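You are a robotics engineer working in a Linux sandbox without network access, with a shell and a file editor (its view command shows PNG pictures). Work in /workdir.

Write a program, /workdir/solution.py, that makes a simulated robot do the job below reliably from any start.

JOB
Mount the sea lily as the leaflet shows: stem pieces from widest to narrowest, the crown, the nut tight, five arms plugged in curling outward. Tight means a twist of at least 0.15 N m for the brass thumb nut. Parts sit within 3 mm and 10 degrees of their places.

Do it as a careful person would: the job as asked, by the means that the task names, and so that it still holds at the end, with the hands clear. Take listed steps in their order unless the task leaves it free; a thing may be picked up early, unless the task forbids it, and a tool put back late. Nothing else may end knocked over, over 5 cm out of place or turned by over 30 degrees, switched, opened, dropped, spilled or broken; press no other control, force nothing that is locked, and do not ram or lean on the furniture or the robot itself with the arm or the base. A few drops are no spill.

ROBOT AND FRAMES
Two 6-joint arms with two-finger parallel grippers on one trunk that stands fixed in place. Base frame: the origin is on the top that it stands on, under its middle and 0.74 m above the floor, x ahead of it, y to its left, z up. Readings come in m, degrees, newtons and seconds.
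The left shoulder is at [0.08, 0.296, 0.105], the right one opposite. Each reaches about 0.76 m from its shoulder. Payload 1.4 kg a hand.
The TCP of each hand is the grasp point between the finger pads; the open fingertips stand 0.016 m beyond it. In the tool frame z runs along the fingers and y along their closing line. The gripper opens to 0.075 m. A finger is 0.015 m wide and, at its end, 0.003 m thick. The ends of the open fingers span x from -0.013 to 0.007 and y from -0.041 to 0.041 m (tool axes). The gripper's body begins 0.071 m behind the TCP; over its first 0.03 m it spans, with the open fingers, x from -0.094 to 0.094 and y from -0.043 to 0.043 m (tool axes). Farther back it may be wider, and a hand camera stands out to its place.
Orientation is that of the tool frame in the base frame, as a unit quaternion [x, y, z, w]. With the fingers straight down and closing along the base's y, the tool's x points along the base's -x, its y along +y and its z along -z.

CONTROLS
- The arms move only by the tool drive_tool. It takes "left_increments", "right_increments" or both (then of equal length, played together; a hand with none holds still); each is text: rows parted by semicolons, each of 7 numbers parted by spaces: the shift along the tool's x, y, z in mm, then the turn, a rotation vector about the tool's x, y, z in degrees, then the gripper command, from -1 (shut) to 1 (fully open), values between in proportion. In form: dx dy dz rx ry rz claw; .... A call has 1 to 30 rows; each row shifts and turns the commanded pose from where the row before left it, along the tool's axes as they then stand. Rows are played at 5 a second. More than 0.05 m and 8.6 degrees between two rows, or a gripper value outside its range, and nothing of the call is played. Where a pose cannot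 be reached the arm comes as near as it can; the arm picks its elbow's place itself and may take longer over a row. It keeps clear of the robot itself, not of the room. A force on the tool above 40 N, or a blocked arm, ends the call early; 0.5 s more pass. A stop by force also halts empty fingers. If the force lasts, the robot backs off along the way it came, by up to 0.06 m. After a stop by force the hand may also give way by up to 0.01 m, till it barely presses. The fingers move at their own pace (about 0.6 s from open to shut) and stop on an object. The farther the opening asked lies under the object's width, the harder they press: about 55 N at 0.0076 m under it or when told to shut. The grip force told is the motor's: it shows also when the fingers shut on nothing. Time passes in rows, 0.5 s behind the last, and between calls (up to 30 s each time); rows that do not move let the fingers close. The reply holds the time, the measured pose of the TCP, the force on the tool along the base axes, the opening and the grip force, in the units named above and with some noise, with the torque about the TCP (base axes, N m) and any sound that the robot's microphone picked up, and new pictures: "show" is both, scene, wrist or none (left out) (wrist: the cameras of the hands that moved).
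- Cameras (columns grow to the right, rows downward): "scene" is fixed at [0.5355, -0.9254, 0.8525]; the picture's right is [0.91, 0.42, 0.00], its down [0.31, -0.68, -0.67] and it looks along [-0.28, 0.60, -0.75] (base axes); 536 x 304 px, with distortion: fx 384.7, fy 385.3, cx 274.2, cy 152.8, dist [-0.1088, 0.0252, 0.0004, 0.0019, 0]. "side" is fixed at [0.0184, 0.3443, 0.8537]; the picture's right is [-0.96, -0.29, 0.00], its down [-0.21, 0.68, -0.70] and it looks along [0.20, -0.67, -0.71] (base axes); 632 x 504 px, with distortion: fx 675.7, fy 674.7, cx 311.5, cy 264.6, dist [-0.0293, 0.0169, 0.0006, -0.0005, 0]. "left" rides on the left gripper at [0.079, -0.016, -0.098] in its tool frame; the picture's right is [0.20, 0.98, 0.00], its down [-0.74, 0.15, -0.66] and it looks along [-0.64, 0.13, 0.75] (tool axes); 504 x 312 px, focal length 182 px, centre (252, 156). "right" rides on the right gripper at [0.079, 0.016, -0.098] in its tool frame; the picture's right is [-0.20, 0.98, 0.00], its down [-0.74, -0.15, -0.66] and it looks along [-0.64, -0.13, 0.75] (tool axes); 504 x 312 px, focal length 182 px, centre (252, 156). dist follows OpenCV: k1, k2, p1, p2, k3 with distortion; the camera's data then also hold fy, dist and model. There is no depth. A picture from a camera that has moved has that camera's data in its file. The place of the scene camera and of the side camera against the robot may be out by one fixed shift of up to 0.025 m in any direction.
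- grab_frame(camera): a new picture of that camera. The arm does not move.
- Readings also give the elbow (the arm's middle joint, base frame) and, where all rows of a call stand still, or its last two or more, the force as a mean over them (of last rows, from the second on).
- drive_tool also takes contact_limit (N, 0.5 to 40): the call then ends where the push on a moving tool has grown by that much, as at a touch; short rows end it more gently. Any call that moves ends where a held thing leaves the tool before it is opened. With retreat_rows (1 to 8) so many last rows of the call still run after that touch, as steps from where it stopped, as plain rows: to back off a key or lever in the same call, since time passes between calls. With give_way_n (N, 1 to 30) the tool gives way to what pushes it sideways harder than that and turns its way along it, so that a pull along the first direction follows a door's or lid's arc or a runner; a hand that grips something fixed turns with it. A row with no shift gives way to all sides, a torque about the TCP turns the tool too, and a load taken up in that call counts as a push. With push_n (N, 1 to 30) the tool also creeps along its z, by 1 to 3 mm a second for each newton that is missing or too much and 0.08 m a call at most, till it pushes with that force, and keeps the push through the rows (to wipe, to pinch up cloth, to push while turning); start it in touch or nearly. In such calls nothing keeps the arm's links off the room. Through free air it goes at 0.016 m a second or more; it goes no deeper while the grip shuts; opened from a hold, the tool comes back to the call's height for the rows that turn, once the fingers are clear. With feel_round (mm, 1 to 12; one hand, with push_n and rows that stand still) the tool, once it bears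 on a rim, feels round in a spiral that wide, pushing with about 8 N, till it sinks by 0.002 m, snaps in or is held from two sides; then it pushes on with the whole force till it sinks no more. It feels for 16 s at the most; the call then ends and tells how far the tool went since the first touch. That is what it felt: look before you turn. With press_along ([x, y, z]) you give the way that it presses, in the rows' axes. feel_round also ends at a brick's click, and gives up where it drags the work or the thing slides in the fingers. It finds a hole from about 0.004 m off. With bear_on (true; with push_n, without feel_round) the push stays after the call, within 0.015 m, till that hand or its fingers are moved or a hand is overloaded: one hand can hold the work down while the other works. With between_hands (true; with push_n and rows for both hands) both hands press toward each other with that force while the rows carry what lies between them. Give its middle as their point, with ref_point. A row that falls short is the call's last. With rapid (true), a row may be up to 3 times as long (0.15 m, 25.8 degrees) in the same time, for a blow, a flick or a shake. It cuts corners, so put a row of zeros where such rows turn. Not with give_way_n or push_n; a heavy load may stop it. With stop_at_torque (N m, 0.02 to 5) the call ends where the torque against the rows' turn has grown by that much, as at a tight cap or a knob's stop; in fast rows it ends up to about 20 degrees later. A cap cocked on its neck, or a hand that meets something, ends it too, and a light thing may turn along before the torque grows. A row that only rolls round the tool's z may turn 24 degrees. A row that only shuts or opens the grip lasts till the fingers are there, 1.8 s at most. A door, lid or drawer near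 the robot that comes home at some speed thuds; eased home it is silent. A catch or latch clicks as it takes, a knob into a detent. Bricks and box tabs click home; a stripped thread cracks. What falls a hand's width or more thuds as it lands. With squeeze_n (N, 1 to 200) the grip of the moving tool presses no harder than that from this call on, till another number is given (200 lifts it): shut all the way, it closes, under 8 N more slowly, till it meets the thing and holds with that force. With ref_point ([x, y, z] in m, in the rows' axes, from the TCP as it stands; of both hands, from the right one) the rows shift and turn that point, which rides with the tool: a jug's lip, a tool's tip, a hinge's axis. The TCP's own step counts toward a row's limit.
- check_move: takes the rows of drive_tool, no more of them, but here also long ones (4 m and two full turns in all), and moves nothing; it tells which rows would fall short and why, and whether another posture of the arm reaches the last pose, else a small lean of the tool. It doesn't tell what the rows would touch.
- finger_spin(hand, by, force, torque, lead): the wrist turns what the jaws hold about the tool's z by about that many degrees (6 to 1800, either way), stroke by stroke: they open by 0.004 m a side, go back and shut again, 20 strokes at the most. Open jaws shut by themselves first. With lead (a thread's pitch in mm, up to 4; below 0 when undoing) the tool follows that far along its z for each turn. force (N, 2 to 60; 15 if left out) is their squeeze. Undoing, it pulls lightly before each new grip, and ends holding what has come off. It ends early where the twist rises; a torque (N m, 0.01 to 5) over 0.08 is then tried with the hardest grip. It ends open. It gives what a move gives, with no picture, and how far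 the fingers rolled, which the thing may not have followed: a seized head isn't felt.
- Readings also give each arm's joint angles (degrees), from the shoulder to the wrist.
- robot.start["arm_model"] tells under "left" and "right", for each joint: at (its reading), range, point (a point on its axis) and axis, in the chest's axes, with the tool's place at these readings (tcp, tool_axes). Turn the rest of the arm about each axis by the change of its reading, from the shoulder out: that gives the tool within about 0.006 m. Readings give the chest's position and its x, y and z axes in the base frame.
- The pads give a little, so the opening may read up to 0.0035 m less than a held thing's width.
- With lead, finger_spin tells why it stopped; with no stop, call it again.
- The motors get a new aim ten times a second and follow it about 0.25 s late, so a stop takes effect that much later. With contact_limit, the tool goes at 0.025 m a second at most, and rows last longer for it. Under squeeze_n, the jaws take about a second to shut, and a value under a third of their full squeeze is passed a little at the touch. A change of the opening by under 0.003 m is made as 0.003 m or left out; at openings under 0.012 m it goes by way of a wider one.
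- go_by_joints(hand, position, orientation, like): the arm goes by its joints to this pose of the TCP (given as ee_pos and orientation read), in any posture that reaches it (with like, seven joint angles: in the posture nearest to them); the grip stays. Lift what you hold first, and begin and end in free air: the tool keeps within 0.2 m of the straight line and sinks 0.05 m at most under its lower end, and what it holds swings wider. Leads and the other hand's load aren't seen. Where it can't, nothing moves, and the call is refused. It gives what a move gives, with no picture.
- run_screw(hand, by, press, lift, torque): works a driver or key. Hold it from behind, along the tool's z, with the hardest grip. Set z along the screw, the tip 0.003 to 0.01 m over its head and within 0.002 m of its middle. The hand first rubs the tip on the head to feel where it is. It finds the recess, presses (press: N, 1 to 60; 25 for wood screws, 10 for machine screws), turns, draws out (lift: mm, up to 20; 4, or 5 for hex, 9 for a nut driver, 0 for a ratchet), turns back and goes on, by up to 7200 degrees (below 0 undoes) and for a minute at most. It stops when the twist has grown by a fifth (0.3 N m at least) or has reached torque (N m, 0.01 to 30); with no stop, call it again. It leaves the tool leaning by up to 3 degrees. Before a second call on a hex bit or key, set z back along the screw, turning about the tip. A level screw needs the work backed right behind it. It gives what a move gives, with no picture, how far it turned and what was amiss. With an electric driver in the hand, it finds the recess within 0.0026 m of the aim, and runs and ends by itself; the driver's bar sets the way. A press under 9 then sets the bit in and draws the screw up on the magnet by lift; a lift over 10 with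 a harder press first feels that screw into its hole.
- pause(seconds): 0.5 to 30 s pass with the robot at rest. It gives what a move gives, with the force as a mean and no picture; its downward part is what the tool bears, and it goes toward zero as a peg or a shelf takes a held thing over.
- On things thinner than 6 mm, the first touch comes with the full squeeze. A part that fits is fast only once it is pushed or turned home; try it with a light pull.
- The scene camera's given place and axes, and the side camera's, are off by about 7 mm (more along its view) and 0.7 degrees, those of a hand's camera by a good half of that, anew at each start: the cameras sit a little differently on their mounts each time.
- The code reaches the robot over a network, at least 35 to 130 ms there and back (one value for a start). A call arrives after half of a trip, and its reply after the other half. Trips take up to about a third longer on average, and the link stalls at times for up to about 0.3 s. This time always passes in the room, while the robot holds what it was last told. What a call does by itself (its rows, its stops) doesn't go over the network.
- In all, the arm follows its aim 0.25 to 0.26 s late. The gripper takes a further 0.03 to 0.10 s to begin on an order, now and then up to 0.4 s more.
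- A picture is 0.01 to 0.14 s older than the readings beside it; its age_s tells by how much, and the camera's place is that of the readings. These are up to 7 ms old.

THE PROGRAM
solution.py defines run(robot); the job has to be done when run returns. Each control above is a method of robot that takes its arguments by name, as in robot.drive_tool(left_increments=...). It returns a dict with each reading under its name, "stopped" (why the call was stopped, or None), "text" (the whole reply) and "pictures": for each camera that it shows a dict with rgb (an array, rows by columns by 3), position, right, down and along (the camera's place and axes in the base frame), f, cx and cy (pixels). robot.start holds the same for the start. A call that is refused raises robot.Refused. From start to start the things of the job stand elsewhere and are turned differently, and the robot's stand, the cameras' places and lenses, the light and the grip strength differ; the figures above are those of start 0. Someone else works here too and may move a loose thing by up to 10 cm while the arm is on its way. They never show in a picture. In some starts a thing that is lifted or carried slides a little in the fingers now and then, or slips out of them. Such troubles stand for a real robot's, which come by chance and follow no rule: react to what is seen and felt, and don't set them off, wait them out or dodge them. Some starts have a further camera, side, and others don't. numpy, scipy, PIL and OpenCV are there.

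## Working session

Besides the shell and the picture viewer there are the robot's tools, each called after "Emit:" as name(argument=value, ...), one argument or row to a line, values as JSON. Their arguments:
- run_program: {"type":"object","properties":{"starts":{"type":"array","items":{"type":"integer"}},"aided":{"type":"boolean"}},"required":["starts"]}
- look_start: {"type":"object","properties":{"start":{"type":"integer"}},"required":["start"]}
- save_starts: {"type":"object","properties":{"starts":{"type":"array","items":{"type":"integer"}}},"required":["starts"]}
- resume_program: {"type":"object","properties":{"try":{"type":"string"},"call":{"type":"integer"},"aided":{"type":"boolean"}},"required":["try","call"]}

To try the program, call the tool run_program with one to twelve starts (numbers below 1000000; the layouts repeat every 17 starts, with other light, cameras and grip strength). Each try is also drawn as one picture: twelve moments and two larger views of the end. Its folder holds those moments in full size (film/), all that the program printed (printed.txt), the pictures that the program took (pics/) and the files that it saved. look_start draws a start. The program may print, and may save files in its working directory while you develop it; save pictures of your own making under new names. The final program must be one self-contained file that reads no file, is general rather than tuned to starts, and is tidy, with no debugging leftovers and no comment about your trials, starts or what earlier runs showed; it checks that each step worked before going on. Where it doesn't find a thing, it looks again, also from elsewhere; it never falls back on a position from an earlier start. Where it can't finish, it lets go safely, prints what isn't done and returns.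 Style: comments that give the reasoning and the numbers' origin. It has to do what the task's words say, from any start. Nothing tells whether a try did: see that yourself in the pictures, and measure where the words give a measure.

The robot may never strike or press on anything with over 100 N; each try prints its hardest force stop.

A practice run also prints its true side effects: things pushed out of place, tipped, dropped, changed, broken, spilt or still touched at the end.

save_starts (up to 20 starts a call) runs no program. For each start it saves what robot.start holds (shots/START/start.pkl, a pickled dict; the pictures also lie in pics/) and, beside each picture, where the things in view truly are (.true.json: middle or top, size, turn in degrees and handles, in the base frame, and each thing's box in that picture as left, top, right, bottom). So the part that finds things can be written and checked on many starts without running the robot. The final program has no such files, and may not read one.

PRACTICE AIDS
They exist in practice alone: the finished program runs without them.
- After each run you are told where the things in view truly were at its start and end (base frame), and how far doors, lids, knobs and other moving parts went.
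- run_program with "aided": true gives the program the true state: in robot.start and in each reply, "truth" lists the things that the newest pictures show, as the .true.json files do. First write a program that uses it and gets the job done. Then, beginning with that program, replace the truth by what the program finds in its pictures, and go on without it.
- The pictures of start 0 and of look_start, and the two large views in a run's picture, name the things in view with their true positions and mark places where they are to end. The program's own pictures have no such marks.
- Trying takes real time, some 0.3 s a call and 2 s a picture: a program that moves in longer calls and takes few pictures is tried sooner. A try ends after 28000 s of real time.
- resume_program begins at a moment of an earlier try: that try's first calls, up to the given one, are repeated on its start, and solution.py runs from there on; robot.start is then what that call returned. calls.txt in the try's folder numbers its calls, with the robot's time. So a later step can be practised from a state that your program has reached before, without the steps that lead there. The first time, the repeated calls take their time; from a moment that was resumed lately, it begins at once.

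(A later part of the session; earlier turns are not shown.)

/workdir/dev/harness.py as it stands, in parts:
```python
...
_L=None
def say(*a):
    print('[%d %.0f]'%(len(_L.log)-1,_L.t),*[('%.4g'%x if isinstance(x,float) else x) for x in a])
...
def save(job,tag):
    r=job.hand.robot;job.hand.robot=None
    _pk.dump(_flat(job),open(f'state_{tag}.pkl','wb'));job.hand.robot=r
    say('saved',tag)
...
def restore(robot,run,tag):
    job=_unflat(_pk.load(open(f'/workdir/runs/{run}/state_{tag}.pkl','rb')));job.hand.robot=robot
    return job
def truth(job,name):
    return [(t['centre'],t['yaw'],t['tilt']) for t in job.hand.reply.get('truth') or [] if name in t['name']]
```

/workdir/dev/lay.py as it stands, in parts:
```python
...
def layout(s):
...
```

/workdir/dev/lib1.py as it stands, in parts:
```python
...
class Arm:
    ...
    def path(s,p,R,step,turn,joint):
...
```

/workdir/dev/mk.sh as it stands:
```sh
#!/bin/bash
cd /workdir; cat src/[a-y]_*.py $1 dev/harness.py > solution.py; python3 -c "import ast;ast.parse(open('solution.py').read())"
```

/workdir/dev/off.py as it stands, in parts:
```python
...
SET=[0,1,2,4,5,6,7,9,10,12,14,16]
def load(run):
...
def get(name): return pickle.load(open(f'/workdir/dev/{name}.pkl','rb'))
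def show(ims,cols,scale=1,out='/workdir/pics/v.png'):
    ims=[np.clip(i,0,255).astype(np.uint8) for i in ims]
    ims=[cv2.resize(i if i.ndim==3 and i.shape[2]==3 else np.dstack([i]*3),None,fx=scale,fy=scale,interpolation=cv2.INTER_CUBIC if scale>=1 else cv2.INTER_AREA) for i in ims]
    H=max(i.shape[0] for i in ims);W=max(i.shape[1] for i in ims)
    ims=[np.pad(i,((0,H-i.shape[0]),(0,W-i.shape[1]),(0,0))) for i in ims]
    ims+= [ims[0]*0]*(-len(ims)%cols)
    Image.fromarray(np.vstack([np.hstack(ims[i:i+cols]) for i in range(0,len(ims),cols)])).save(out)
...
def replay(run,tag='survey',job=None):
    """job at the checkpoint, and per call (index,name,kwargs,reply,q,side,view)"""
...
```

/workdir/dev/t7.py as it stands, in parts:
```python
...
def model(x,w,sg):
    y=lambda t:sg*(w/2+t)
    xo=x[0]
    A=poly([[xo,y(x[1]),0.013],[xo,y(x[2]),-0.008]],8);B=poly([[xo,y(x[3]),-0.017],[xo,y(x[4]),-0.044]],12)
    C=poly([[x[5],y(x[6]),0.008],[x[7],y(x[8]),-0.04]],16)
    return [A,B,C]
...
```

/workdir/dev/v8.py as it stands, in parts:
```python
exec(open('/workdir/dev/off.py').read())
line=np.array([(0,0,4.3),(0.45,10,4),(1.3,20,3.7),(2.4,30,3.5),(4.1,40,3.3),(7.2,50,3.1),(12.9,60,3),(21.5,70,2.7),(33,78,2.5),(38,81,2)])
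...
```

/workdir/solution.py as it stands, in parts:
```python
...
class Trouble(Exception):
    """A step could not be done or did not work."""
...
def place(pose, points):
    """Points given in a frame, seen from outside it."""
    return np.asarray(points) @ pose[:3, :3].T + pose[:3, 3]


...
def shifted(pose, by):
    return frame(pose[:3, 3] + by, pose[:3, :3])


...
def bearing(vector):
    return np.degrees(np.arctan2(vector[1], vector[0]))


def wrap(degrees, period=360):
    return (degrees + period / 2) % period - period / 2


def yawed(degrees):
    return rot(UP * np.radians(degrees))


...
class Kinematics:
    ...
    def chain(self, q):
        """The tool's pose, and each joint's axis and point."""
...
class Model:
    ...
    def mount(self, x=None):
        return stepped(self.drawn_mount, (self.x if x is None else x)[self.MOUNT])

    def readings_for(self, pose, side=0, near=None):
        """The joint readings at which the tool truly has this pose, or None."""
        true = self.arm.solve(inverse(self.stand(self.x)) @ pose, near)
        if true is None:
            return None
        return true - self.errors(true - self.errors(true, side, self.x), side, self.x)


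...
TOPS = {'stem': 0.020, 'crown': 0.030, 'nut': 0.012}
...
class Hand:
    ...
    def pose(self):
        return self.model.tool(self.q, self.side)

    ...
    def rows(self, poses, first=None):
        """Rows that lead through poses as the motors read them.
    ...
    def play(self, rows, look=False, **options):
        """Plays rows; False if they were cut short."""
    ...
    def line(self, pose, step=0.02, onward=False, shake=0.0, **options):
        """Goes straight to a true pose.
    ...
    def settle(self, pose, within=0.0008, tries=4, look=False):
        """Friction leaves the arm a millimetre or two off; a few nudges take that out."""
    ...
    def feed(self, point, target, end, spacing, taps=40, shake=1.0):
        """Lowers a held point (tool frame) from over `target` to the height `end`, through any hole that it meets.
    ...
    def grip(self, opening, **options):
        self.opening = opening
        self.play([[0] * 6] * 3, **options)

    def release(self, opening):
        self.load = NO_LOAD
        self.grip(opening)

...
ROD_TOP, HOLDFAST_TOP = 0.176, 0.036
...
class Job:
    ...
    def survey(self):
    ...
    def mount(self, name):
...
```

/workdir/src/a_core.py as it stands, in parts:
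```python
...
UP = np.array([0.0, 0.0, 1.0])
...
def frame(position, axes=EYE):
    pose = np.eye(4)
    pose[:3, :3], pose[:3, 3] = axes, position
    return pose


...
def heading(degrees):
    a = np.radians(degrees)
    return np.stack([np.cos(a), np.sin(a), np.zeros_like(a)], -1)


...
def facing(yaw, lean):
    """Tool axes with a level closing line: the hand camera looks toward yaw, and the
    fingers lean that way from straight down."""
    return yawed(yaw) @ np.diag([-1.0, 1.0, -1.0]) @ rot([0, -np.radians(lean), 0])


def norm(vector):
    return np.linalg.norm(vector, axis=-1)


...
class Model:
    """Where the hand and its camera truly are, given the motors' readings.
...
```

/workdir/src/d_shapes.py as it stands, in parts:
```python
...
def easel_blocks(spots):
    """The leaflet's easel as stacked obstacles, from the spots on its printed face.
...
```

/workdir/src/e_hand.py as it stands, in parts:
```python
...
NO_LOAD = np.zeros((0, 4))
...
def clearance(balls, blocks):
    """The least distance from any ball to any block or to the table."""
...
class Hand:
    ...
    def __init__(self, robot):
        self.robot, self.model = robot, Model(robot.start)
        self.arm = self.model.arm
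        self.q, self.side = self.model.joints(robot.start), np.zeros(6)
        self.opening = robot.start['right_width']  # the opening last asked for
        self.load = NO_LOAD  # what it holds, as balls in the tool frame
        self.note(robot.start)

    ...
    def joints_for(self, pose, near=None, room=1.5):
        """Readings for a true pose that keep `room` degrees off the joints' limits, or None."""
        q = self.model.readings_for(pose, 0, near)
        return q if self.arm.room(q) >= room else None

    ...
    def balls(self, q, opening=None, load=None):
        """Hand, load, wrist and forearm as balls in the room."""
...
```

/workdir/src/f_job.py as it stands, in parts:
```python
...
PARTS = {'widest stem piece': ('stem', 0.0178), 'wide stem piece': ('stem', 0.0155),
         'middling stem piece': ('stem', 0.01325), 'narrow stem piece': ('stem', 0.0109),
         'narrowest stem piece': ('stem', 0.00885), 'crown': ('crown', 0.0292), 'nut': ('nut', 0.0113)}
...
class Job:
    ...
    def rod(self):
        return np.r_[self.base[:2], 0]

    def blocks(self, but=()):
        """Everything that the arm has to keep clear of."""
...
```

View /workdir/start0/pics/000_scene.png

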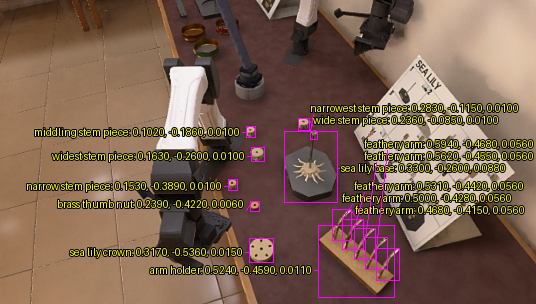

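View /workdir/start0/pics/000_side.png

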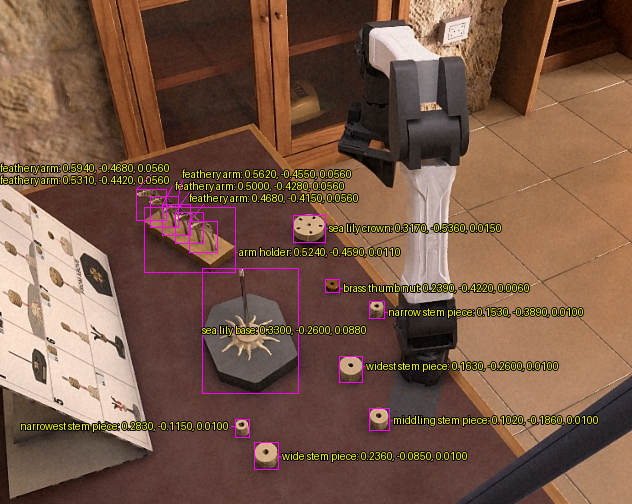

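```bash
cd /workdir && cat dev/x4.py; for r in 014_start0 015_start0 017_start0 019_start0; do echo "### $r"; ls runs/$r | tr '\n' ' '; tail -c 2500 runs/$r/printed.txt; done
```

```text
def run(robot):
    job=Job(robot);hand=job.hand;arm=hand.arm
    hand.travel(job.polar(0.30,-60,0.2,0,30),job.blocks())
    # commanded pose from the rows so far
    P=arm.chain(hand.model.joints(robot.start))[0]
    def apply(P,text):
        for r in text.split(';'):
            v=np.array(r.split(),float);P=P@frame(v[:3]/1000,rot(np.radians(v[3:6])))
        return P
    for n,k,r in robot.log[1:]: P=apply(P,k['right_increments'])
    c=arm.solve(P,hand.q);c0=c.copy();rng=np.random.default_rng(1);out=[]
    def go(cs,tag):
        nonlocal P,c
        rows=[];last=P
        for q in cs:
            p=arm.chain(q)[0];s=inverse(last)@p;rows.append([*s[:3,3]*1000,*np.degrees(rotvec(s[:3,:3]))]);last=p
        t=hand.text(rows);hand.note(robot.drive_tool(right_increments=t));P=apply(P,t);c=cs[-1]
        out.append((tag,np.degrees(np.array(cs)-c0),np.degrees(hand.q-c0),hand.force))
    D=np.pi/180
    P0=arm.chain(c0)[0]
    def tq(d): return arm.solve(shifted(P0,d),c0)
    pats={'A':np.array([1,1,-1,1,1,1.]),'B':np.array([.5,1,-1,1,.8,.8])}
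    for name,(n,a0,a1,per,pat) in dict(a=(8,1,1,1,'A'),b=(8,1.5,1.5,1,'A'),c=(8,2.2,2.2,1,'B'),d=(12,1.5,0.3,1,'B'),e=(12,2.4,0.6,1,'B'),f=(8,0.6,0.6,1,'A'),g=(12,1,0.5,2,'B'),h=(24,2,0.3,1,'B'),i=(8,0,0,1,'A')).items():
        for i in range(17):
            t=tq(np.r_[rng.uniform(-1.5,1.5,2),rng.uniform(-4,4)]/1000);k=np.arange(n)
            amp=np.linspace(a0,a1,n)*np.where(k//per%2,1,-1)
            base=c+(t-c)*np.minimum(1,(k[:,None]+1)/(n*0.6))
            go(list(base+amp[:,None]*D*pats[pat])+[t],name)
    _pk.dump(out,open('fr.pkl','wb'))
### 014_start0
calls.txt film film.png log.pkl pics printed.txt solution.py [4 320] [ 0.02 -0.36  2.34]
[5 323] [-0.38 -0.56 -4.49] [ 0.2  -0.59  0.28] [([0.328, -0.262, 0.178], -79.0, 0)]
[5 323] room 7.585
[6 325] [ 0.27  0.02 -4.35] [-1.85  0.32 -2.79] [-0.08, -0.12, -0.52] [([0.328, -0.262, 0.178], -77.0, 0)]
[6 325] room 7.384
[7 329] [ 0.33 -0.14 -4.6 ] [-1.65 -1.97 -2.15] [0.38, -0.11, 0.02] [([0.328, -0.262, 0.178], -132.0, 0)]
[8 330] room 7.507
[9 334]   open [ 0.8  -1.13 -3.6 ] [-3.55 -0.46 -2.96] [-0.03, -0.06, -0.02] [([0.328, -0.262, 0.178], -132.0, 0)]
[10 336] room 7.306
[11 339] [ 0.29  0.14 -3.86] [-1.34 -0.62  0.91] [-0.05, -0.12, 0.07] [([0.328, -0.262, 0.178], 170.0, 0)]
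[12 341] room 7.41
[13 344]   open [ 0.46 -0.91 -3.77] [1.   0.56 0.01] [0.01, 0.08, 0.09] [([0.328, -0.262, 0.178], 170.0, 0)]
[14 346] room 7.213
[15 349] [-0.06  0.43 -4.2 ] [-0.19 -1.    0.76] [0.13, -0.16, 0.06] [([0.328, -0.262, 0.177], 111.0, 0)]
[16 351] room 7.336
[17 354]   open [ 0.07 -1.33 -3.6 ] [-2.12 -0.17 -2.03] [-0.01, -0.07, -0.01] [([0.328, -0.262, 0.177], 111.0, 0)]
[18 356] room 7.119
[19 360] [-0.67  0.55 -4.  ] [ 0.03 -0.89  1.07] [0.1, 0.14, 0.06] [([0.328, -0.262, 0.177], 52.0, 0)]
[20 361] room 7.249
[21 365]   open [-1.38 -1.66 -4.58] [-0.97 -0.18 -1.9 ] [0.02, 0.05, -0.02] [([0.328, -0.262, 0.177], 52.0, 0)]
[22 366] room 7.042
[23 370] [-1.73  0.81 -4.77] [-3.26 -1.69 -0.06] [0.07, -0.06, 0.0] [([0.328, -0.262, 0.177], -7.0, 0)]
[24 371] room 7.17
[25 375]   open [-2.15 -1.47 -4.  ] [-1.67  0.41 -1.57] [-0.03, -0.05, -0.01] [([0.328, -0.262, 0.177], -8.0, 0)]
### 015_start0
calls.txt film film.png log.pkl pics printed.txt solution.py state_tight.pkl {'stop_at_torque': 0.2, 'show': 'wrist'} stopped in row 19 (right hand): the torque grew by the amount asked; the commanded pose is now the measured one
[134 677] 21 room 5 turned 86.2 [-0.57 -0.4  -9.57] [-0.33  0.25 -9.95] [-0.1  0.4  1.3] [-0.05, -0.05, -0.08] [([0.328, -0.262, 0.172], -92.0, 0)]
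[140 688]    >> drive_tool {'stop_at_torque': 0.2, 'show': 'wrist'} stopped in row 3 (right hand): the torque grew by the amount asked; the commanded pose is now the measured one
[140 688] 22 room 5 turned 3.5 [-0.37 -0.82 -8.98] [-0.53 -0.36 -8.96] [1.3 1.2 0.7] [0.01, 0.1, -0.03] [([0.328, -0.262, 0.172], -95.0, 0)]
[140 688] saved tight
[141 689] more 0.9 [-0.43 -0.25 -8.91] [ 3.39 -0.46  3.39] [0.16, 0.27, 0.17] [([0.328, -0.262, 0.172], -95.0, 0)] [([0.329, -0.263, 0.151], 43.0, 0)] [([0.33, -0.26, 0.088], -54.0, 0)]
[142 690] more 2.1 [-0.47  0.01 -8.9 ] [-1.74 -0.01  0.15] [-0.04, -0.03, 0.26] [([0.328, -0.262, 0.172], -97.0, 0)] [([0.329, -0.263, 0.151], 43.0, 0)] [([0.33, -0.26, 0.088], -54.0, 0)]
[143 692] more 3.6 [-0.24  0.02 -8.96] [ 0.76 -0.5   2.36] [0.12, 0.09, 0.2] [([0.328, -0.262, 0.172], -97.0, 0)] [([0.329, -0.263, 0.151], 43.0, 0)] [([0.33, -0.26, 0.088], -54.0, 0)]
[144 693] more 3.2 [ 0.17  0.48 -8.92] [1.54 0.13 1.32] [0.02, 0.09, 0.11] [([0.328, -0.262, 0.172], -97.0, 0)] [([0.329, -0.263, 0.151], 43.0, 0)] [([0.33, -0.26, 0.088], -54.0, 0)]
[145 694] more 3.1 [ 0.55  0.71 -8.92] [ 3.71 -0.04  4.81] [0.1, 0.05, 0.13] [([0.328, -0.262, 0.172], -97.0, 0)] [([0.329, -0.263, 0.151], 43.0, 0)] [([0.33, -0.26, 0.088], -54.0, 0)]
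[146 695] more 2.5 [ 0.64  0.33 -9.08] [ 1.74 -0.33  2.79] [0.1, 0.09, 0.21] [([0.328, -0.262, 0.172], -97.0, 0)] [([0.329, -0.263, 0.151], 43.0, 0)] [([0.33, -0.26, 0.088], -54.0, 0)]
[147 697] more 2.5 [ 0.55  0.16 -9.21] [ 2.6  -0.54  4.57] [0.03, 0.09, 0.3] [([0.328, -0.262, 0.172], -99.0, 0)] [([0.329, -0.263, 0.151], 43.0, 0)] [([0.33, -0.26, 0.088], -54.0, 0)]
[148 698] more 2.9 [ 0.56 -0.55 -9.17] [-2.08 -1.63  1.17] [0.17, 0.19, 0.32] [([0.328, -0.262, 0.172], -101.0, 0)] [([0.329, -0.262, 0.151], 43.0, 0)] [([0.33, -0.26, 0.088], -54.0, 0)]
[149 699] more 2.9 [ 0.69 -0.58 -9.14] [ 2.32 -0.91  3.69] [0.26, 0.2, 0.35] [([0.328, -0.262, 0.172], -103.0, 0)] [([0.329, -0.262, 0.151], 43.0, 0)] [([0.33, -0.26, 0.088], -54.0, 0)]
[150 700] more 2.8 [ 0.82 -0.62 -9.28] [ 2.91 -0.67  5.09] [0.17, 0.25, 0.38] [([0.328, -0.262, 0.172], -106.0, 0)] [([0.329, -0.262, 0.151], 43.0, 0)] [([0.33, -0.26, 0.088], -54.0, 0)]
### 017_start0
calls.txt film film.png log.pkl pics printed.txt solution.py state_arm0.pkl state_arm1.pkl [2 691]    >> drive_tool {} right hand out of reach, approached as far as the arm can: row 2 (row 2: joint 4 at its end (1 is at the shoulder); short by 0.006 m and 0.0 degrees)
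[2 691] -22.79 [array([ 0.46, -0.43,  0.  ]), array([ 0.49, -0.44,  0.  ]), array([ 0.52, -0.45,  0.  ]), array([ 0.55, -0.47,  0.  ]), array([ 0.59, -0.48,  0.  ])]
[7 713] [-0.84 -0.31 -0.41]
[10 723] saved arm0
[17 735] 0.008 [([0.469, -0.415, 0.057], 67.0, 2)] [([0.523, -0.458, 0.011], -23.0, 0)]
[18 737] 0.008 [-1.86  0.53 -1.42] [-0.25 -1.04  3.3 ] [([0.469, -0.415, 0.06], 67.0, 3)] [([0.523, -0.458, 0.011], -23.0, 0)]
[19 738] 0.008 [ 2.35 -2.31 -0.6 ] [-0.21 -0.22 13.66] [([0.469, -0.415, 0.071], 67.0, 3)] [([0.523, -0.458, 0.011], -23.0, 0)]
[20 740] 0.008 [-1.97  1.3  -1.99] [ 0.1  -0.13 21.21] [([0.469, -0.414, 0.079], 67.0, 3)] [([0.523, -0.458, 0.011], -23.0, 0)]
[21 742] 0.008 [-0.94  1.11 -1.03] [ 0.02  0.07 27.49] [([0.469, -0.414, 0.085], 68.0, 2)] [([0.523, -0.458, 0.011], -23.0, 0)]
[22 744] saved arm1
### 019_start0
calls.txt film film.png log.pkl pics printed.txt solution.py state_in1.pkl state_over.pkl [0 0] held [15.59 -0.83 17.31]
[2 749] [ 0.01 -0.66] 25.41 0.8333 [([0.329, -0.263, 0.151], 43.0, 0)]
[7 758] [([0.364, -0.247, 0.217], 26.0, 2)]
[7 758] refit [-2.2   0.44  5.67] 0.7667
[7 758] saved over
[8 760]    tap 0 [0. 0.] aim -6.0 [ 1.78 -0.25 -3.25] [1.6 0.1 0.9]
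[11 766]    tap 1 [-0.37  0.34] aim -7.2 [ 0.33  1.32 -3.25] [-0.2  0.7  0.8]
[14 772]    tap 2 [ 0.06 -0.7 ] aim -7.3 [-0.48 -1.31 -6.64] [ 0.1 -0.2 -1.3]
[15 774]    tap 0 [ 0.06 -0.7 ] aim -11.0 [ -0.24  -1.84 -10.82] [ 0.6 -0.7  1.4]
[16 775] True [([0.364, -0.248, 0.206], 26.0, 2)] [([0.33, -0.26, 0.088], -54.0, 0)]
[17 778] [-0.39 -1.26 -9.49] [-1.11 -0.17 -0.56] [([0.363, -0.248, 0.205], 26.0, 3)]
[18 781] [ -0.41  -1.77 -11.17] [0.16 0.43 0.71] [([0.363, -0.248, 0.203], 26.0, 2)]
[19 783] [ -0.43  -1.64 -11.19] [-0.34  0.7   2.63] [([0.363, -0.248, 0.203], 26.0, 3)]
[20 786] [ -0.23  -1.49 -12.12] [-1.56  0.17  2.21] [([0.363, -0.248, 0.203], 26.0, 3)]
[21 789] [  0.    -1.   -12.49] [-2.63 -0.46  3.53] [([0.363, -0.248, 0.202], 26.0, 3)]
[24 792] [([0.365, -0.246, 0.201], 25.0, 2)]
[25 794] [([0.365, -0.246, 0.201], 25.0, 2)]
[25 794] saved in1
```

```bash
cd /workdir && ls shots | tr '\n' ' '; cat dev/lay.py; python3 - <<'E'
import json,glob,numpy as np
for s in range(17):
    T={}
    arms=[]
    for f in glob.glob(f'/workdir/shots/{s}/**/*.true.json',recursive=True):
        d=json.load(open(f))
        d=d if isinstance(d,list) else d.get('things',d)
        for t in d:
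            T.setdefault(t['name'],[]).append(t)
    if s==0: print(T['arm holder'][0], T['feathery arm'][0])
    foot=np.array([0.06,-0.30])
    def pol(n):
        if n not in T: return None
        c=np.array(T[n][0]['centre'][:2])-foot
        return '%.3f/%.0f yaw %.0f'%(np.hypot(*c),np.degrees(np.arctan2(c[1],c[0])),T[n][0]['yaw'])
    print(s,'base',pol('sea lily base'),'holder',pol('arm holder'),'arm',pol('feathery arm'),'crown',pol('sea lily crown'))
E
```

```text
0 1 10 11 12 13 14 15 16 2 3 4 5 6 7 8 9 import json,glob,numpy as np
def layout(s):
    T={}
    arms=[]
    for f in glob.glob(f'/workdir/shots/{s}/pics/*.true.json'):
        for t in json.load(open(f))['things']:
            if t['name']=='feathery arm':
                if t['centre'] not in [a['centre'] for a in arms]: arms.append(t)
            else: T[t['name']]=t
    return T,arms
if __name__=='__main__':
  for s in range(17):
    T,arms=layout(s)
    def pr(n):
        if n not in T: return '  none  '
        c=T[n]['centre']; r=np.hypot(c[0]-.06,c[1]+.3); a=np.degrees(np.arctan2(c[1]+.3,c[0]-.06))
        return '%3.0f/%4.0f'%(r*1000,a)
    print('%2d'%s,*[pr(n) for n in ['widest stem piece','wide stem piece','middling stem piece','narrow stem piece','narrowest stem piece','sea lily crown','brass thumb nut','sea lily base','arm holder']],'by %d'%T['sea lily base']['yaw'],'curl',arms[0]['yaw'] if arms else None, len(arms),'side' if glob.glob(f'shots/{s}/pics/*side.png') else '',sep='|')
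{'name': 'arm holder', 'centre': [0.524, -0.459, 0.011], 'size': [0.18, 0.06, 0.021], 'yaw': -23.0, 'tilt': 0, 'foot_top_z': [0.0, 0.021], 'box': [144, 207, 235, 272]} {'name': 'feathery arm', 'centre': [0.468, -0.415, 0.056], 'size': [0.044, 0.009, 0.096], 'yaw': 67.0, 'tilt': 2, 'foot_top_z': [0.008, 0.105], 'box': [189, 221, 217, 252]}
0 base 0.273/8 yaw -54 holder 0.490/-19 yaw -23 arm 0.424/-16 yaw 67 crown 0.349/-43 yaw -9
1 base 0.298/-1 yaw -45 holder 0.482/-21 yaw -37 arm 0.423/-16 yaw 53 crown 0.377/-38 yaw -53
2 base 0.301/0 yaw -53 holder 0.451/-23 yaw -43 arm 0.396/-17 yaw 47 crown 0.384/-38 yaw -37
3 base 0.308/3 yaw -60 holder 0.521/-19 yaw -36 arm 0.463/-14 yaw 54 crown 0.342/-35 yaw -49
4 base 0.283/11 yaw -32 holder 0.472/-19 yaw -75 arm 0.454/-11 yaw 15 crown 0.328/-43 yaw -45
5 base 0.327/-10 yaw -72 holder None arm 0.551/-15 yaw 75 crown 0.468/-30 yaw -73
6 base 0.282/9 yaw -44 holder 0.467/-22 yaw -68 arm 0.438/-14 yaw 22 crown 0.307/-37 yaw -53
7 base 0.309/8 yaw -62 holder 0.480/-16 yaw -20 arm 0.413/-13 yaw 70 crown 0.407/-31 yaw -32
8 base 0.262/10 yaw -37 holder 0.494/-15 yaw -32 arm 0.435/-11 yaw 58 crown 0.354/-25 yaw -52
9 base 0.264/5 yaw -8 holder 0.520/-19 yaw -35 arm 0.463/-14 yaw 55 crown 0.250/-45 yaw -41
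10 base 0.284/10 yaw -64 holder 0.525/-14 yaw -73 arm 0.510/-6 yaw 17 crown 0.368/-31 yaw -53
11 base 0.317/6 yaw -25 holder 0.464/-20 yaw -67 arm 0.436/-12 yaw 23 crown 0.372/-38 yaw -64
12 base 0.309/4 yaw -78 holder 0.532/-17 yaw -56 arm 0.494/-10 yaw 34 crown 0.416/-29 yaw -55
13 base 0.269/5 yaw -42 holder 0.483/-17 yaw -17 arm 0.416/-15 yaw 73 crown 0.402/-34 yaw -20
14 base 0.363/-7 yaw -31 holder 0.556/-18 yaw -13 arm 0.486/-17 yaw 77 crown 0.412/-34 yaw -83
15 base 0.305/-2 yaw -40 holder 0.551/-23 yaw -81 arm 0.535/-16 yaw 9 crown 0.437/-38 yaw -26
16 base 0.278/-2 yaw -39 holder 0.472/-22 yaw -48 arm 0.422/-15 yaw 42 crown 0.377/-34 yaw -29
```

```bash
cd /workdir && for r in 014_start0 015_start0 017_start0; do echo "### $r"; awk '/^def run\(robot\):/{c++} c==1' runs/$r/solution.py | sed '/^import pickle as _pk/,$d'; done; head -c 2500 runs/015_start0/printed.txt; ls runs/011_start0/pics | wc -l
```

```text
### 014_start0
def run(robot):
    job=restore(robot,'011_start0','nut');hand=job.hand
    job.base=restore(robot,'011_start0','survey').base+[0.0002,0,0]
    axes=hand.pose[:3,:3];pt=place(job.held,-0.012*UP)
    def st(): return (place(hand.pose,pt)-job.rod-ROD_TOP*UP)*1000
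    hand.settle(frame(job.rod+(ROD_TOP+0.003)*UP-axes@pt,axes),0.0005);say(st())
    hand.line(frame(job.rod+(ROD_TOP-0.005)*UP-axes@pt,axes),0.002,shake=1,look=True);say(st(),hand.force,truth(job,'nut'))
    def turn(by,dz=0,**k):
        # rigid turn of the commanded pose about the rod
        P=hand.model.tool(hand.aim,hand.side);n=int(abs(by)/5)+1;qs=[]
        for i in range(1,n+1):
            M=frame(job.rod+UP*dz*i/n,yawed(by*i/n))@frame(-job.rod);qs.append(hand.model.readings_for(M@P,hand.side,hand.q))
        say('room',min(hand.arm.room(q) for q in qs))
        hand.play(hand.rows([hand.arm.chain(q)[0] for q in qs],hand.aim),**k);hand.aim=qs[-1]
    turn(30,look=True);say(st(),hand.force,hand.reply['right_wrist_torque'],truth(job,'nut'))
    for i in range(5):
        turn(-60,look=True);say(st(),hand.force,hand.reply['right_wrist_torque'],truth(job,'nut'))
        hand.grip(0.034)
        turn(60,look=True);say('  open',st(),hand.force,hand.reply['right_wrist_torque'],truth(job,'nut'))
        hand.grip(0)

### 015_start0
def run(robot):
    job=restore(robot,'011_start0','nut');hand=job.hand
    job.base=restore(robot,'011_start0','survey').base+[0.0002,0,0]
    axes=hand.pose[:3,:3];pt=place(job.held,-0.012*UP)
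    def st(): return (place(hand.pose,pt)-job.rod-ROD_TOP*UP)*1000
    hand.settle(frame(job.rod+(ROD_TOP+0.003)*UP-axes@pt,axes),0.0005);say(st())
    hand.line(frame(job.rod+(ROD_TOP-0.005)*UP-axes@pt,axes),0.002,shake=1,look=True);say(st(),hand.force,truth(job,'nut'))
    y0=bearing(hand.pose[:3,1])
    def yaw(): return wrap(bearing(hand.pose[:3,1])-y0)
    def at(y,z): 
        A=yawed(y)@axes;return frame(job.rod+z*UP-A@pt,A)
    def sweep(to,z,step=6,**k):
        a=yaw();n=int(abs(to-a)/step)+1
        qs=[hand.model.readings_for(at(a+(to-a)*i/n,z),hand.side,hand.q) for i in range(1,n+1)]
        hand.play(hand.rows([hand.arm.chain(q)[0] for q in qs]),**k);return min(hand.arm.room(q) for q in qs)
    z=ROD_TOP-0.0045;tight=0
    for i in range(32):
        hand.grip(0.034)
        sweep(50,z,8);hand.settle(at(50,z),0.0007,2)
        hand.grip(0);a=yaw();s0=st()
        room=sweep(-50,z,5,look=True,stop_at_torque=0.2)
        say(i,'room %.0f'%room,'turned %.1f'%(a-yaw()),s0,st(),hand.force,hand.reply['right_wrist_torque'],truth(job,'nut'))
        z=max(0.1665,z-(a-yaw())/360*0.001)
        if hand.halted:
            tight+=1
            if tight>=2: break
    save(job,'tight')
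    for i in range(10):
        a=yaw();hand.aim=hand.q
        hand.line(at(a-3,z),look=True)
        say('more %.1f'%(a-yaw()),st(),hand.force,hand.reply['right_wrist_torque'],truth(job,'nut'),truth(job,'crown'),truth(job,'base'))

### 017_start0
def run(robot):
    job=restore(robot,'015_start0','tight');hand=job.hand
    hand.release(0.05);job.mounted.append('nut')
    hand.line(shifted(hand.pose,0.03*UP));hand.opening=0.075
    V=[]
    H=flat_pose(job.holder);ax=H[:3,0]*np.sign(H[:3,0]@(H[:3,3]-job.foot));row=bearing(ax);curl=row+90
    feet=[H[:3,3]+ax*0.034*k for k in range(-2,3)];say(row,feet)
    def shot(at,yaw,lean,back,z):
        A=facing(yaw,lean);v=hand.travel(frame(at+z*UP-A[:,2]*back,A),job.blocks(),look=True);V.append(v);return v
    shot(feet[0],row,50,0.05,0.085)
    shot(feet[0],row+40,50,0.05,0.085)
    shot(feet[1],row+75,50,0.06,0.08)
    shot(feet[2],row+70,55,0.06,0.10)
    h=fit_shape(V,HOLDER,job.holder);say((h-job.holder)*1000);job.holder=h
    H=flat_pose(job.holder);ax=H[:3,0]*np.sign(H[:3,0]@(H[:3,3]-job.foot));row=bearing(ax);curl=row+90
    feet=[H[:3,3]+ax*0.034*k for k in range(-2,3)]
    yaw=curl-12;A=facing(yaw,45)
    hand.opening=0.024
    shot(feet[0],yaw,45,0.09,0.05);hand.line(frame(feet[0]+0.045*UP-A[:,2]*0.04,A),look=True);V.append(hand.view)
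    job.views=V;save(job,'arm0')
    g=frame(feet[0]+0.045*UP,A)
    hand.line(g,0.008);hand.settle(g,0.0006,look=True)
    hand.grip(0,look=True);say(hand.width,truth(job,'feathery')[:1],truth(job,'holder'))
    for i in range(4):
        hand.line(shifted(g,UP*0.007*(i+1)),0.003,look=True);say(hand.width,hand.force,(hand.pose-g)[:3,3]*1000,truth(job,'feathery')[:1],truth(job,'holder'))
    hand.line(shifted(g,UP*0.05-heading(yaw)*0.04),0.01,look=True)
    save(job,'arm1')

[4 320] [-0.54 -0.52  3.15]
[5 323] [-0.16 -0.24 -4.4 ] [ 0.18 -0.04  0.26] [([0.329, -0.262, 0.178], -79.0, 0)]
[11 338] 0 room 4 turned 99.0 [-0.04  0.29 -4.6 ] [ 0.17 -0.62 -5.02] [0.64 0.54 1.28] [-0.04, 0.03, 0.04] [([0.329, -0.262, 0.178], -177.0, 0)]
[17 354] 1 room 4 turned 99.1 [-0.01 -0.04 -4.85] [ 0.32 -0.81 -5.35] [-1.03 -0.23  0.96] [-0.07, 0.08, -0.03] [([0.328, -0.262, 0.177], 84.0, 0)]
[23 370] 2 room 4 turned 99.4 [ 0.07  0.47 -4.13] [ 0.52 -0.43 -4.47] [-1.89 -0.88  0.21] [0.09, -0.11, -0.01] [([0.329, -0.262, 0.177], -16.0, 0)]
[29 386] 3 room 4 turned 99.4 [-0.4  -0.03 -4.93] [ 0.06 -0.45 -5.14] [-0.72 -0.3   0.8 ] [-0.01, 0.13, 0.07] [([0.328, -0.262, 0.177], -116.0, 0)]
[35 402] 4 room 4 turned 99.2 [ 0.23  0.23 -5.64] [ 0.54 -0.82 -6.04] [-1.12 -0.37  0.78] [-0.14, 0.08, 0.03] [([0.328, -0.262, 0.176], 146.0, 0)]
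[41 417] 5 room 4 turned 99.5 [-0.1   0.15 -4.85] [ 0.47 -0.33 -5.03] [-2.5  -1.37  0.34] [0.15, -0.14, 0.03] [([0.328, -0.262, 0.176], 46.0, 0)]
[47 434] 6 room 4 turned 99.4 [-0.45 -0.55 -6.43] [-0.37  0.37 -6.76] [-2.68 -0.72  0.13] [0.04, -0.12, 0.05] [([0.329, -0.262, 0.176], -54.0, 0)]
[53 449] 7 room 5 turned 99.5 [ 0.25  0.75 -6.77] [ 0.81 -1.01 -6.99] [-2.5  -0.13 -0.11] [-0.15, -0.02, 0.02] [([0.328, -0.262, 0.176], -153.0, 0)]
[59 466] 8 room 5 turned 99.7 [ 0.2  -0.04 -6.91] [ 0.5  -0.36 -7.07] [-2.12 -1.06  0.06] [-0.04, 0.12, 0.03] [([0.328, -0.262, 0.175], 107.0, 0)]
[65 482] 9 room 5 turned 99.2 [ 0.07 -0.54 -7.01] [ 0.26 -0.4  -7.35] [ 0.03 -0.11  1.04] [-0.03, -0.09, 0.12] [([0.328, -0.262, 0.175], 6.0, 0)]
[71 498] 10 room 5 turned 99.3 [-0.05  0.36 -7.01] [ 0.47 -0.4  -7.42] [-2.19 -0.78 -0.08] [-0.12, 0.05, 0.03] [([0.328, -0.262, 0.175], -92.0, 0)]
[77 514] 11 room 5 turned 99.3 [-0.24  0.22 -7.53] [ 0.18 -0.43 -7.92] [-0.92 -0.19 -0.02] [-0.21, 0.17, 0.04] [([0.328, -0.262, 0.175], 168.0, 0)]
[83 530] 12 room 5 turned 100.0 [ 0.23  0.74 -8.  ] [ 0.65 -0.63 -8.37] [-2.98 -1.18  0.32] [0.27, -0.22, 0.07] [([0.328, -0.262, 0.174], 66.0, 0)]
[89 548] 13 room 5 turned 99.6 [ 0.1   0.69 -7.97] [ 0.46 -0.59 -8.52] [-3.23 -1.36  0.13] [0.18, -0.18, 0.03] [([0.328, -0.262, 0.174], -31.0, 0)]
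[95 563] 14 room 5 turned 99.2 [-0.13 -0.2  -8.86] [-0.16  0.21 -9.39] [-4.44 -1.52 -0.38] [0.21, -0.34, 0.03] [([0.328, -0.262, 0.174], -130.0, 0)]
[100 578] 15 room 5 turned 99.5 [ 0.62  0.29 -8.7 ] [ 1.01 -0.63 -8.9 ] [-3.61 -1.73 -0.1 ] [0.22, -0.2, 0.06] [([0.328, -0.262, 0.173], 128.0, 0)]
[106 595] 16 room 5 turned 992
```

```bash
cd /workdir && cat > dev/w1.py <<'E'
exec(open('/workdir/dev/off.py').read())
job,C=replay('011_start0','nut')
V=[c for c in C if c and c['v'] and norm(c['pose'][:2,3]-job.rod[:2])<0.01 and c['r']['right_width']>0.04 and abs(c['pose'][2,3]-0.201)<0.004]
print([c['i'] for c in V])
show([c['v'].rgb for c in V],3,1)
E
python3 dev/w1.py
```

```text
[31, 108, 125, 179, 199]
```

View /workdir/pics/v.png

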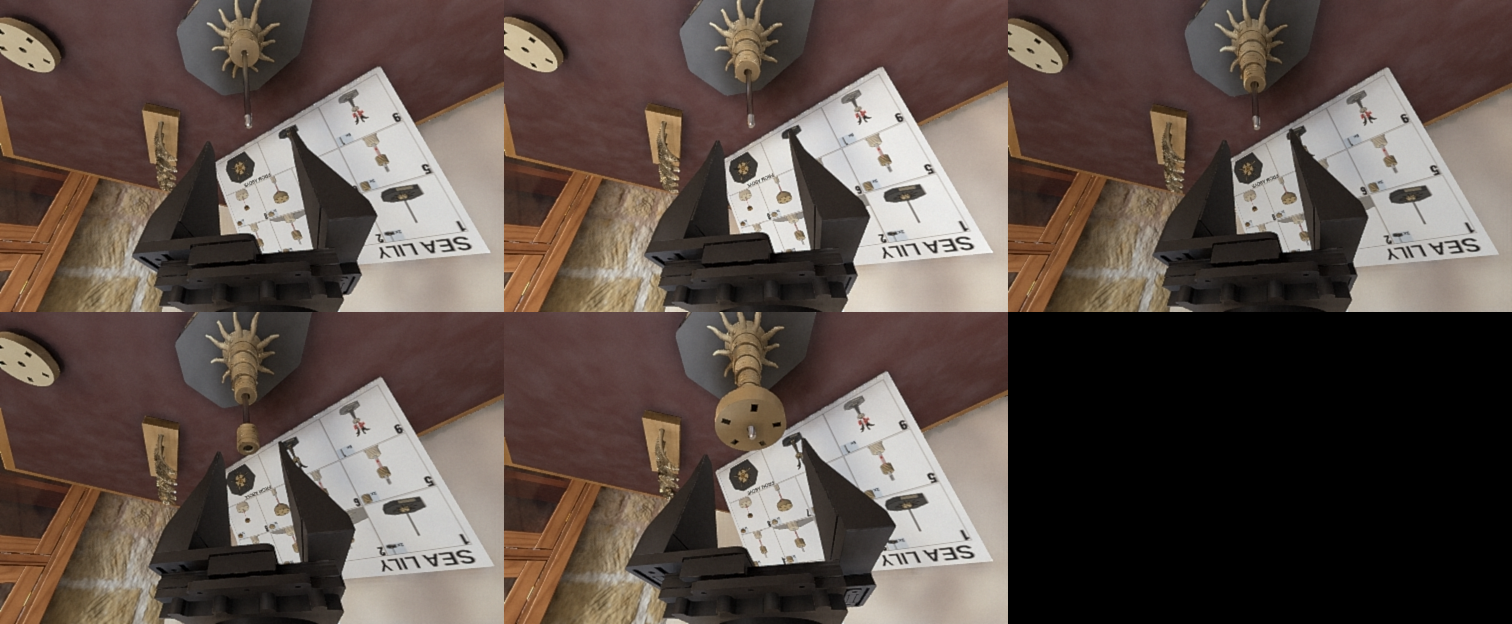

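```bash
cd /workdir && cat dev/v7.py | head -40; python3 - <<'E'
import sys;sys.path.insert(0,'/workdir/dev')
from lay import layout
T,a=layout(0);print(T.keys())
import pickle
exec(open('/workdir/dev/off.py').read())
d=get('d0');print([type(x) for x in d])
E
```

```text
exec(open('/workdir/dev/off.py').read())
# refit crown sockets on the table views
def rects(x,z):
    cx,cy,yaw,r,a,b=x;P=[];D=[]
    for k in range(5):
        F=frame([cx,cy,z],rot(UP*(yaw+k*2*np.pi/5)))
        p,d=polygon(place(F,np.array([(r-a,-b,0),(r+a,-b,0),(r+a,b,0),(r-a,b,0)])),3,0.25);P.append(p);D.append(d)
    return np.vstack(P),np.vstack(D)
for s in SET:
    model,V,_=get(f'd{s}')
    ds=[d for v in V[15:] for d in find_discs(v) if d.kind=='crown' and norm(d.top-v.eye)<0.2]
    if not ds: continue
    d=min(ds,key=lambda d:norm(d.top-d.view.eye));v=d.view
    A=np.arange(0,72,2.);sc=[v.colours(d.top+0.0215*heading(a+72*np.arange(5)),pale(v.rgb)).mean() for a in A]
    x0=[*d.top[:2],np.radians(A[np.argmin(sc)]),0.0215,0.0033,0.0024]
    x,e,g=fit_edges(lambda x:[(v,pale(v.rgb),*rects(x,0.03),0)],x0,[0.002,0.002,0.1,0.002,0.001,0.001],(2,1.2,1.2))
    T=truths([v]).get('sea lily crown')
    print(s,'dist %.0f'%(norm(d.top-v.eye)*1000),(x[:2]-d.top[:2])*1000,np.degrees(x[2]).round(1),T and T['yaw']%72,x[3:]*1000,g.mean().round(2))
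# arm profile
job,C=replay('017_start0','arm1')
H=flat_pose(job.holder);ax=H[:3,0]*np.sign(H[:3,0]@(H[:3,3]-job.foot));f0=H[:3,3]-ax*0.068;cu=np.cross(UP,ax)
ims=[]
for i in (3,4):
    v=C[i]['v'];u,z=np.meshgrid(np.arange(-20,60,0.125),np.arange(115,0,-0.125))
    im=np.clip(v.colours(f0+u[...,None]*cu/1000+z[...,None]*UP/1000)*1.3,0,255).astype(np.uint8)
    im[40::80,::4]=(0,255,0);im[::4,::80]=(0,255,0);ims.append(im)
show(ims,2)
dict_keys(['sea lily base', 'widest stem piece', 'wide stem piece', 'middling stem piece', 'narrow stem piece', 'narrowest stem piece', 'sea lily crown', 'brass thumb nut', 'arm holder'])
[<class '__main__.Model'>, <class 'list'>, <class 'numpy.ndarray'>]
```

```bash
cd /workdir && cat > dev/w2.py <<'E'
exec(open('/workdir/dev/off.py').read())
sys.path.insert(0,'/workdir/dev')
from lay import layout
job=restore(None,'015_start0','tight');hand=job.hand;hand.model.x=Model.TYPICAL.copy();hand.load=NO_LOAD
job.mounted=list(PARTS);job.loose={}
for s in range(17):
    T,arms=layout(s);row=arms[0]['yaw']-90
    hc=np.array(T['arm holder']['centre']) if 'arm holder' in T else None
    if hc is None:
        a=min(arms,key=lambda a:norm(np.array(a['centre'])-job.foot));hc=np.array(a['centre'])+0.068*heading(row)
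    hc[2]=0
    job.base=np.array([*T['sea lily base']['centre'][:2],np.radians(T['sea lily base']['yaw'])]);job.holder=np.r_[hc[:2],np.radians(row)]
    job.easel=easel_blocks(get(f'd{s}')[2]) if s in SET else np.zeros((0,8))
    out=[]
    for dy in (0,-12,12):
        G=frame(hc-0.087*heading(row)+0.014*UP,facing(row+dy,47));q=hand.joints_for(G,room=2)
        if q is None: out.append('none');continue
        B=hand.balls(q,0.075);B=B[(B[:,3]>0.012)]
        out.append('%3.0f/%3.0f'%(clearance(B+[0,0,0.5,0],job.blocks(but=['holder'])[2+len(job.easel):]+[0,0,0,0,0,0,.5,.5])*1000,clearance(B+[0,0,.5,0],job.easel+[0,0,0,0,0,0,.5,.5])*1000 if len(job.easel) else 999))
    ok=[]
    for k in range(5):
        f=hc+0.034*(k-2)*heading(row)
        d=next((d for d in range(0,60,3) if any(hand.joints_for(frame(f+z*UP,facing(row+90-d,l)),room=3) is not None for l in (35,45,55) for z in (0.062,))),99)
        ok.append(d)
    print(s,'row',row,out,'delta needed',ok)
E
python3 dev/w2.py
```

```text
0 row -23.0 ['-23/182', '-28/171', '  3/189'] delta needed [0, 0, 6, 12, 21]
1 row -37.0 ['-28/195', '-37/172', '-28/208'] delta needed [0, 0, 0, 0, 9]
2 row -43.0 ['-28/121', '-37/ 95', '-27/135'] delta needed [0, 0, 0, 0, 0]
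3 row -36.0 ['-28/999', '-28/999', '-28/999'] delta needed [0, 0, 0, 6, 18]
4 row -75.0 ['  3/-15', ' 29/-23', '-23/  8'] delta needed [0, 0, 0, 0, 0]
5 row -15.0 ['-28/149', '-15/136', '-28/157'] delta needed [24, 33, 42, 57, 99]
6 row -68.0 ['-28/  1', ' -7/-22', '-28/ 26'] delta needed [0, 0, 0, 0, 0]
7 row -20.0 ['-12/161', '-28/149', ' 12/168'] delta needed [0, 0, 6, 12, 18]
8 row -32.0 ['-28/999', '-28/999', '-28/999'] delta needed [0, 0, 0, 3, 9]
9 row -35.0 ['-28/122', '-26/ 99', '-21/135'] delta needed [0, 0, 0, 9, 18]
10 row -73.0 [' 54/-13', ' 39/-23', ' 53/ 10'] delta needed [0, 0, 0, 0, 0]
11 row -67.0 ['-28/999', '-28/999', '-28/999'] delta needed [0, 0, 0, 0, 0]
12 row -56.0 ['  3/ 70', ' 29/ 46', '-22/ 96'] delta needed [0, 0, 0, 0, 0]
13 row -17.0 ['-22/999', '-28/999', '  3/999'] delta needed [0, 0, 9, 15, 24]
14 row -13.0 ['-14/143', '-28/131', ' 11/150'] delta needed [15, 21, 30, 39, 48]
15 row -81.0 [' 44/999', ' 16/999', ' 33/999'] delta needed [0, 0, 0, 0, 0]
16 row -48.0 ['-28/129', '-28/103', '-37/146'] delta needed [0, 0, 0, 0, 0]
```

```bash
cd /workdir && cat > src/g_nut.py <<'E'

    # ---- the nut

    def wring(self, pose_at, start, end, step=5, **options):
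        """Turns the hand through the poses pose_at(degrees); False if it was stopped."""
        hand = self.hand
        joints = [hand.model.readings_for(pose_at(turn), hand.side, hand.q)
                  for turn in np.linspace(start, end, int(abs(end - start) / step) + 2)[1:]]
        return hand.play(hand.rows(hand.arm.chain(q)[0] for q in joints), **options)

    def screw_nut(self):
        hand, point = self.hand, place(self.held, -TOPS['nut'] * UP)
        axes = hand.pose[:3, :3]
        hand.settle(frame(self.rod + (ROD_TOP + 0.003) * UP - axes @ point, axes), 0.0005)
        if not hand.feed(point, self.rod + (ROD_TOP + 0.003) * UP, ROD_TOP - 0.004, 0.0007):
            raise Trouble('the nut does not go on the rod')
        z = ROD_TOP - 0.0045

        def at(turn):
            return frame(self.rod + z * UP - yawed(turn) @ axes @ point, yawed(turn) @ axes)

        def now():
            return wrap(bearing(hand.pose[:3, 1]) - bearing(axes[:, 1]))

        swing = next(s for s in range(55, 15, -5) if all(hand.joints_for(at(t), room=3) is not None for t in (s, -s)))
        idle, turned = [], 0
        for stroke in range(70):
            before = now()
            free = self.wring(at, before, -swing, stop_at_torque=0.2)
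            turned += before - now()
            z = max(ROD_TOP - 0.0095, z - (before - now()) / 360 * 0.001)
            twist = hand.reply['right_wrist_torque'][2]
            say('stroke', stroke, '%.0f' % turned, hand.width, twist, hand.force)
            if free:
                idle.append(twist)
            else:
                hand.aim, goal = hand.q, now()
                while goal > -swing and twist - np.median(idle or [0]) < 0.28:
                    goal -= 4
                    hand.line(at(goal), onward=True, look=True)
                    twist = hand.reply['right_wrist_torque'][2]
                    say('  more', '%.1f %.1f' % (goal, now()), twist, truth(self, 'nut'))
                if twist - np.median(idle or [0]) >= 0.28:
                    break
            hand.release(0.034)
            self.wring(at, now(), swing, step=8)
            hand.settle(at(swing), 0.0007, 2)
            hand.grip(0)
        else:
            raise Trouble('the nut does not get tight')
        hand.release(0.045)
        self.mounted.append('nut')
        hand.line(shifted(hand.pose, 0.012 * UP - 0.03 * heading(bearing(self.rod - self.foot))))
E
cat > dev/x8.py <<'E'

def run(robot):
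    job=Job(robot);hand=job.hand
    job.survey();say('base',job.base,'holder',job.holder,len(job.loose),len(job.easel));save(job,'survey')
    for name in list(PARTS)[:6]:
        job.mount(name);say(truth(job,name))
    job.mount('nut');save(job,'nut')
    job.screw_nut();save(job,'tight')
E
sed -i 's/^def say(\*a):/def say(*a):\n    if _QUIET and str(a[0]).strip() in _QUIET:\n        open("more.txt","a").write(" ".join(map(str,("[%d]"%(len(_L.log)-1),*a)))+"\\n");return/; s/^_L=None/_L=None\n_QUIET=globals().get("_QUIET",())/' dev/harness.py
echo "_QUIET=('tap','stroke','grip','down','saved')" >> dev/x8.py
dev/mk.sh dev/x8.py; tail -32 solution.py | head -12
```

```text
_run=run
def run(robot):
    global _L
    _L=_Log(robot)
    try: _run(_L)
    except Exception: print(_tb.format_exc()[-1500:])
    finally:
        if 'REPLAY' not in globals(): _pk.dump(_L.log,open('log.pkl','wb'))

def save(job,tag):
    r=job.hand.robot;job.hand.robot=None
    _pk.dump(_flat(job),open(f'state_{tag}.pkl','wb'));job.hand.robot=r
```

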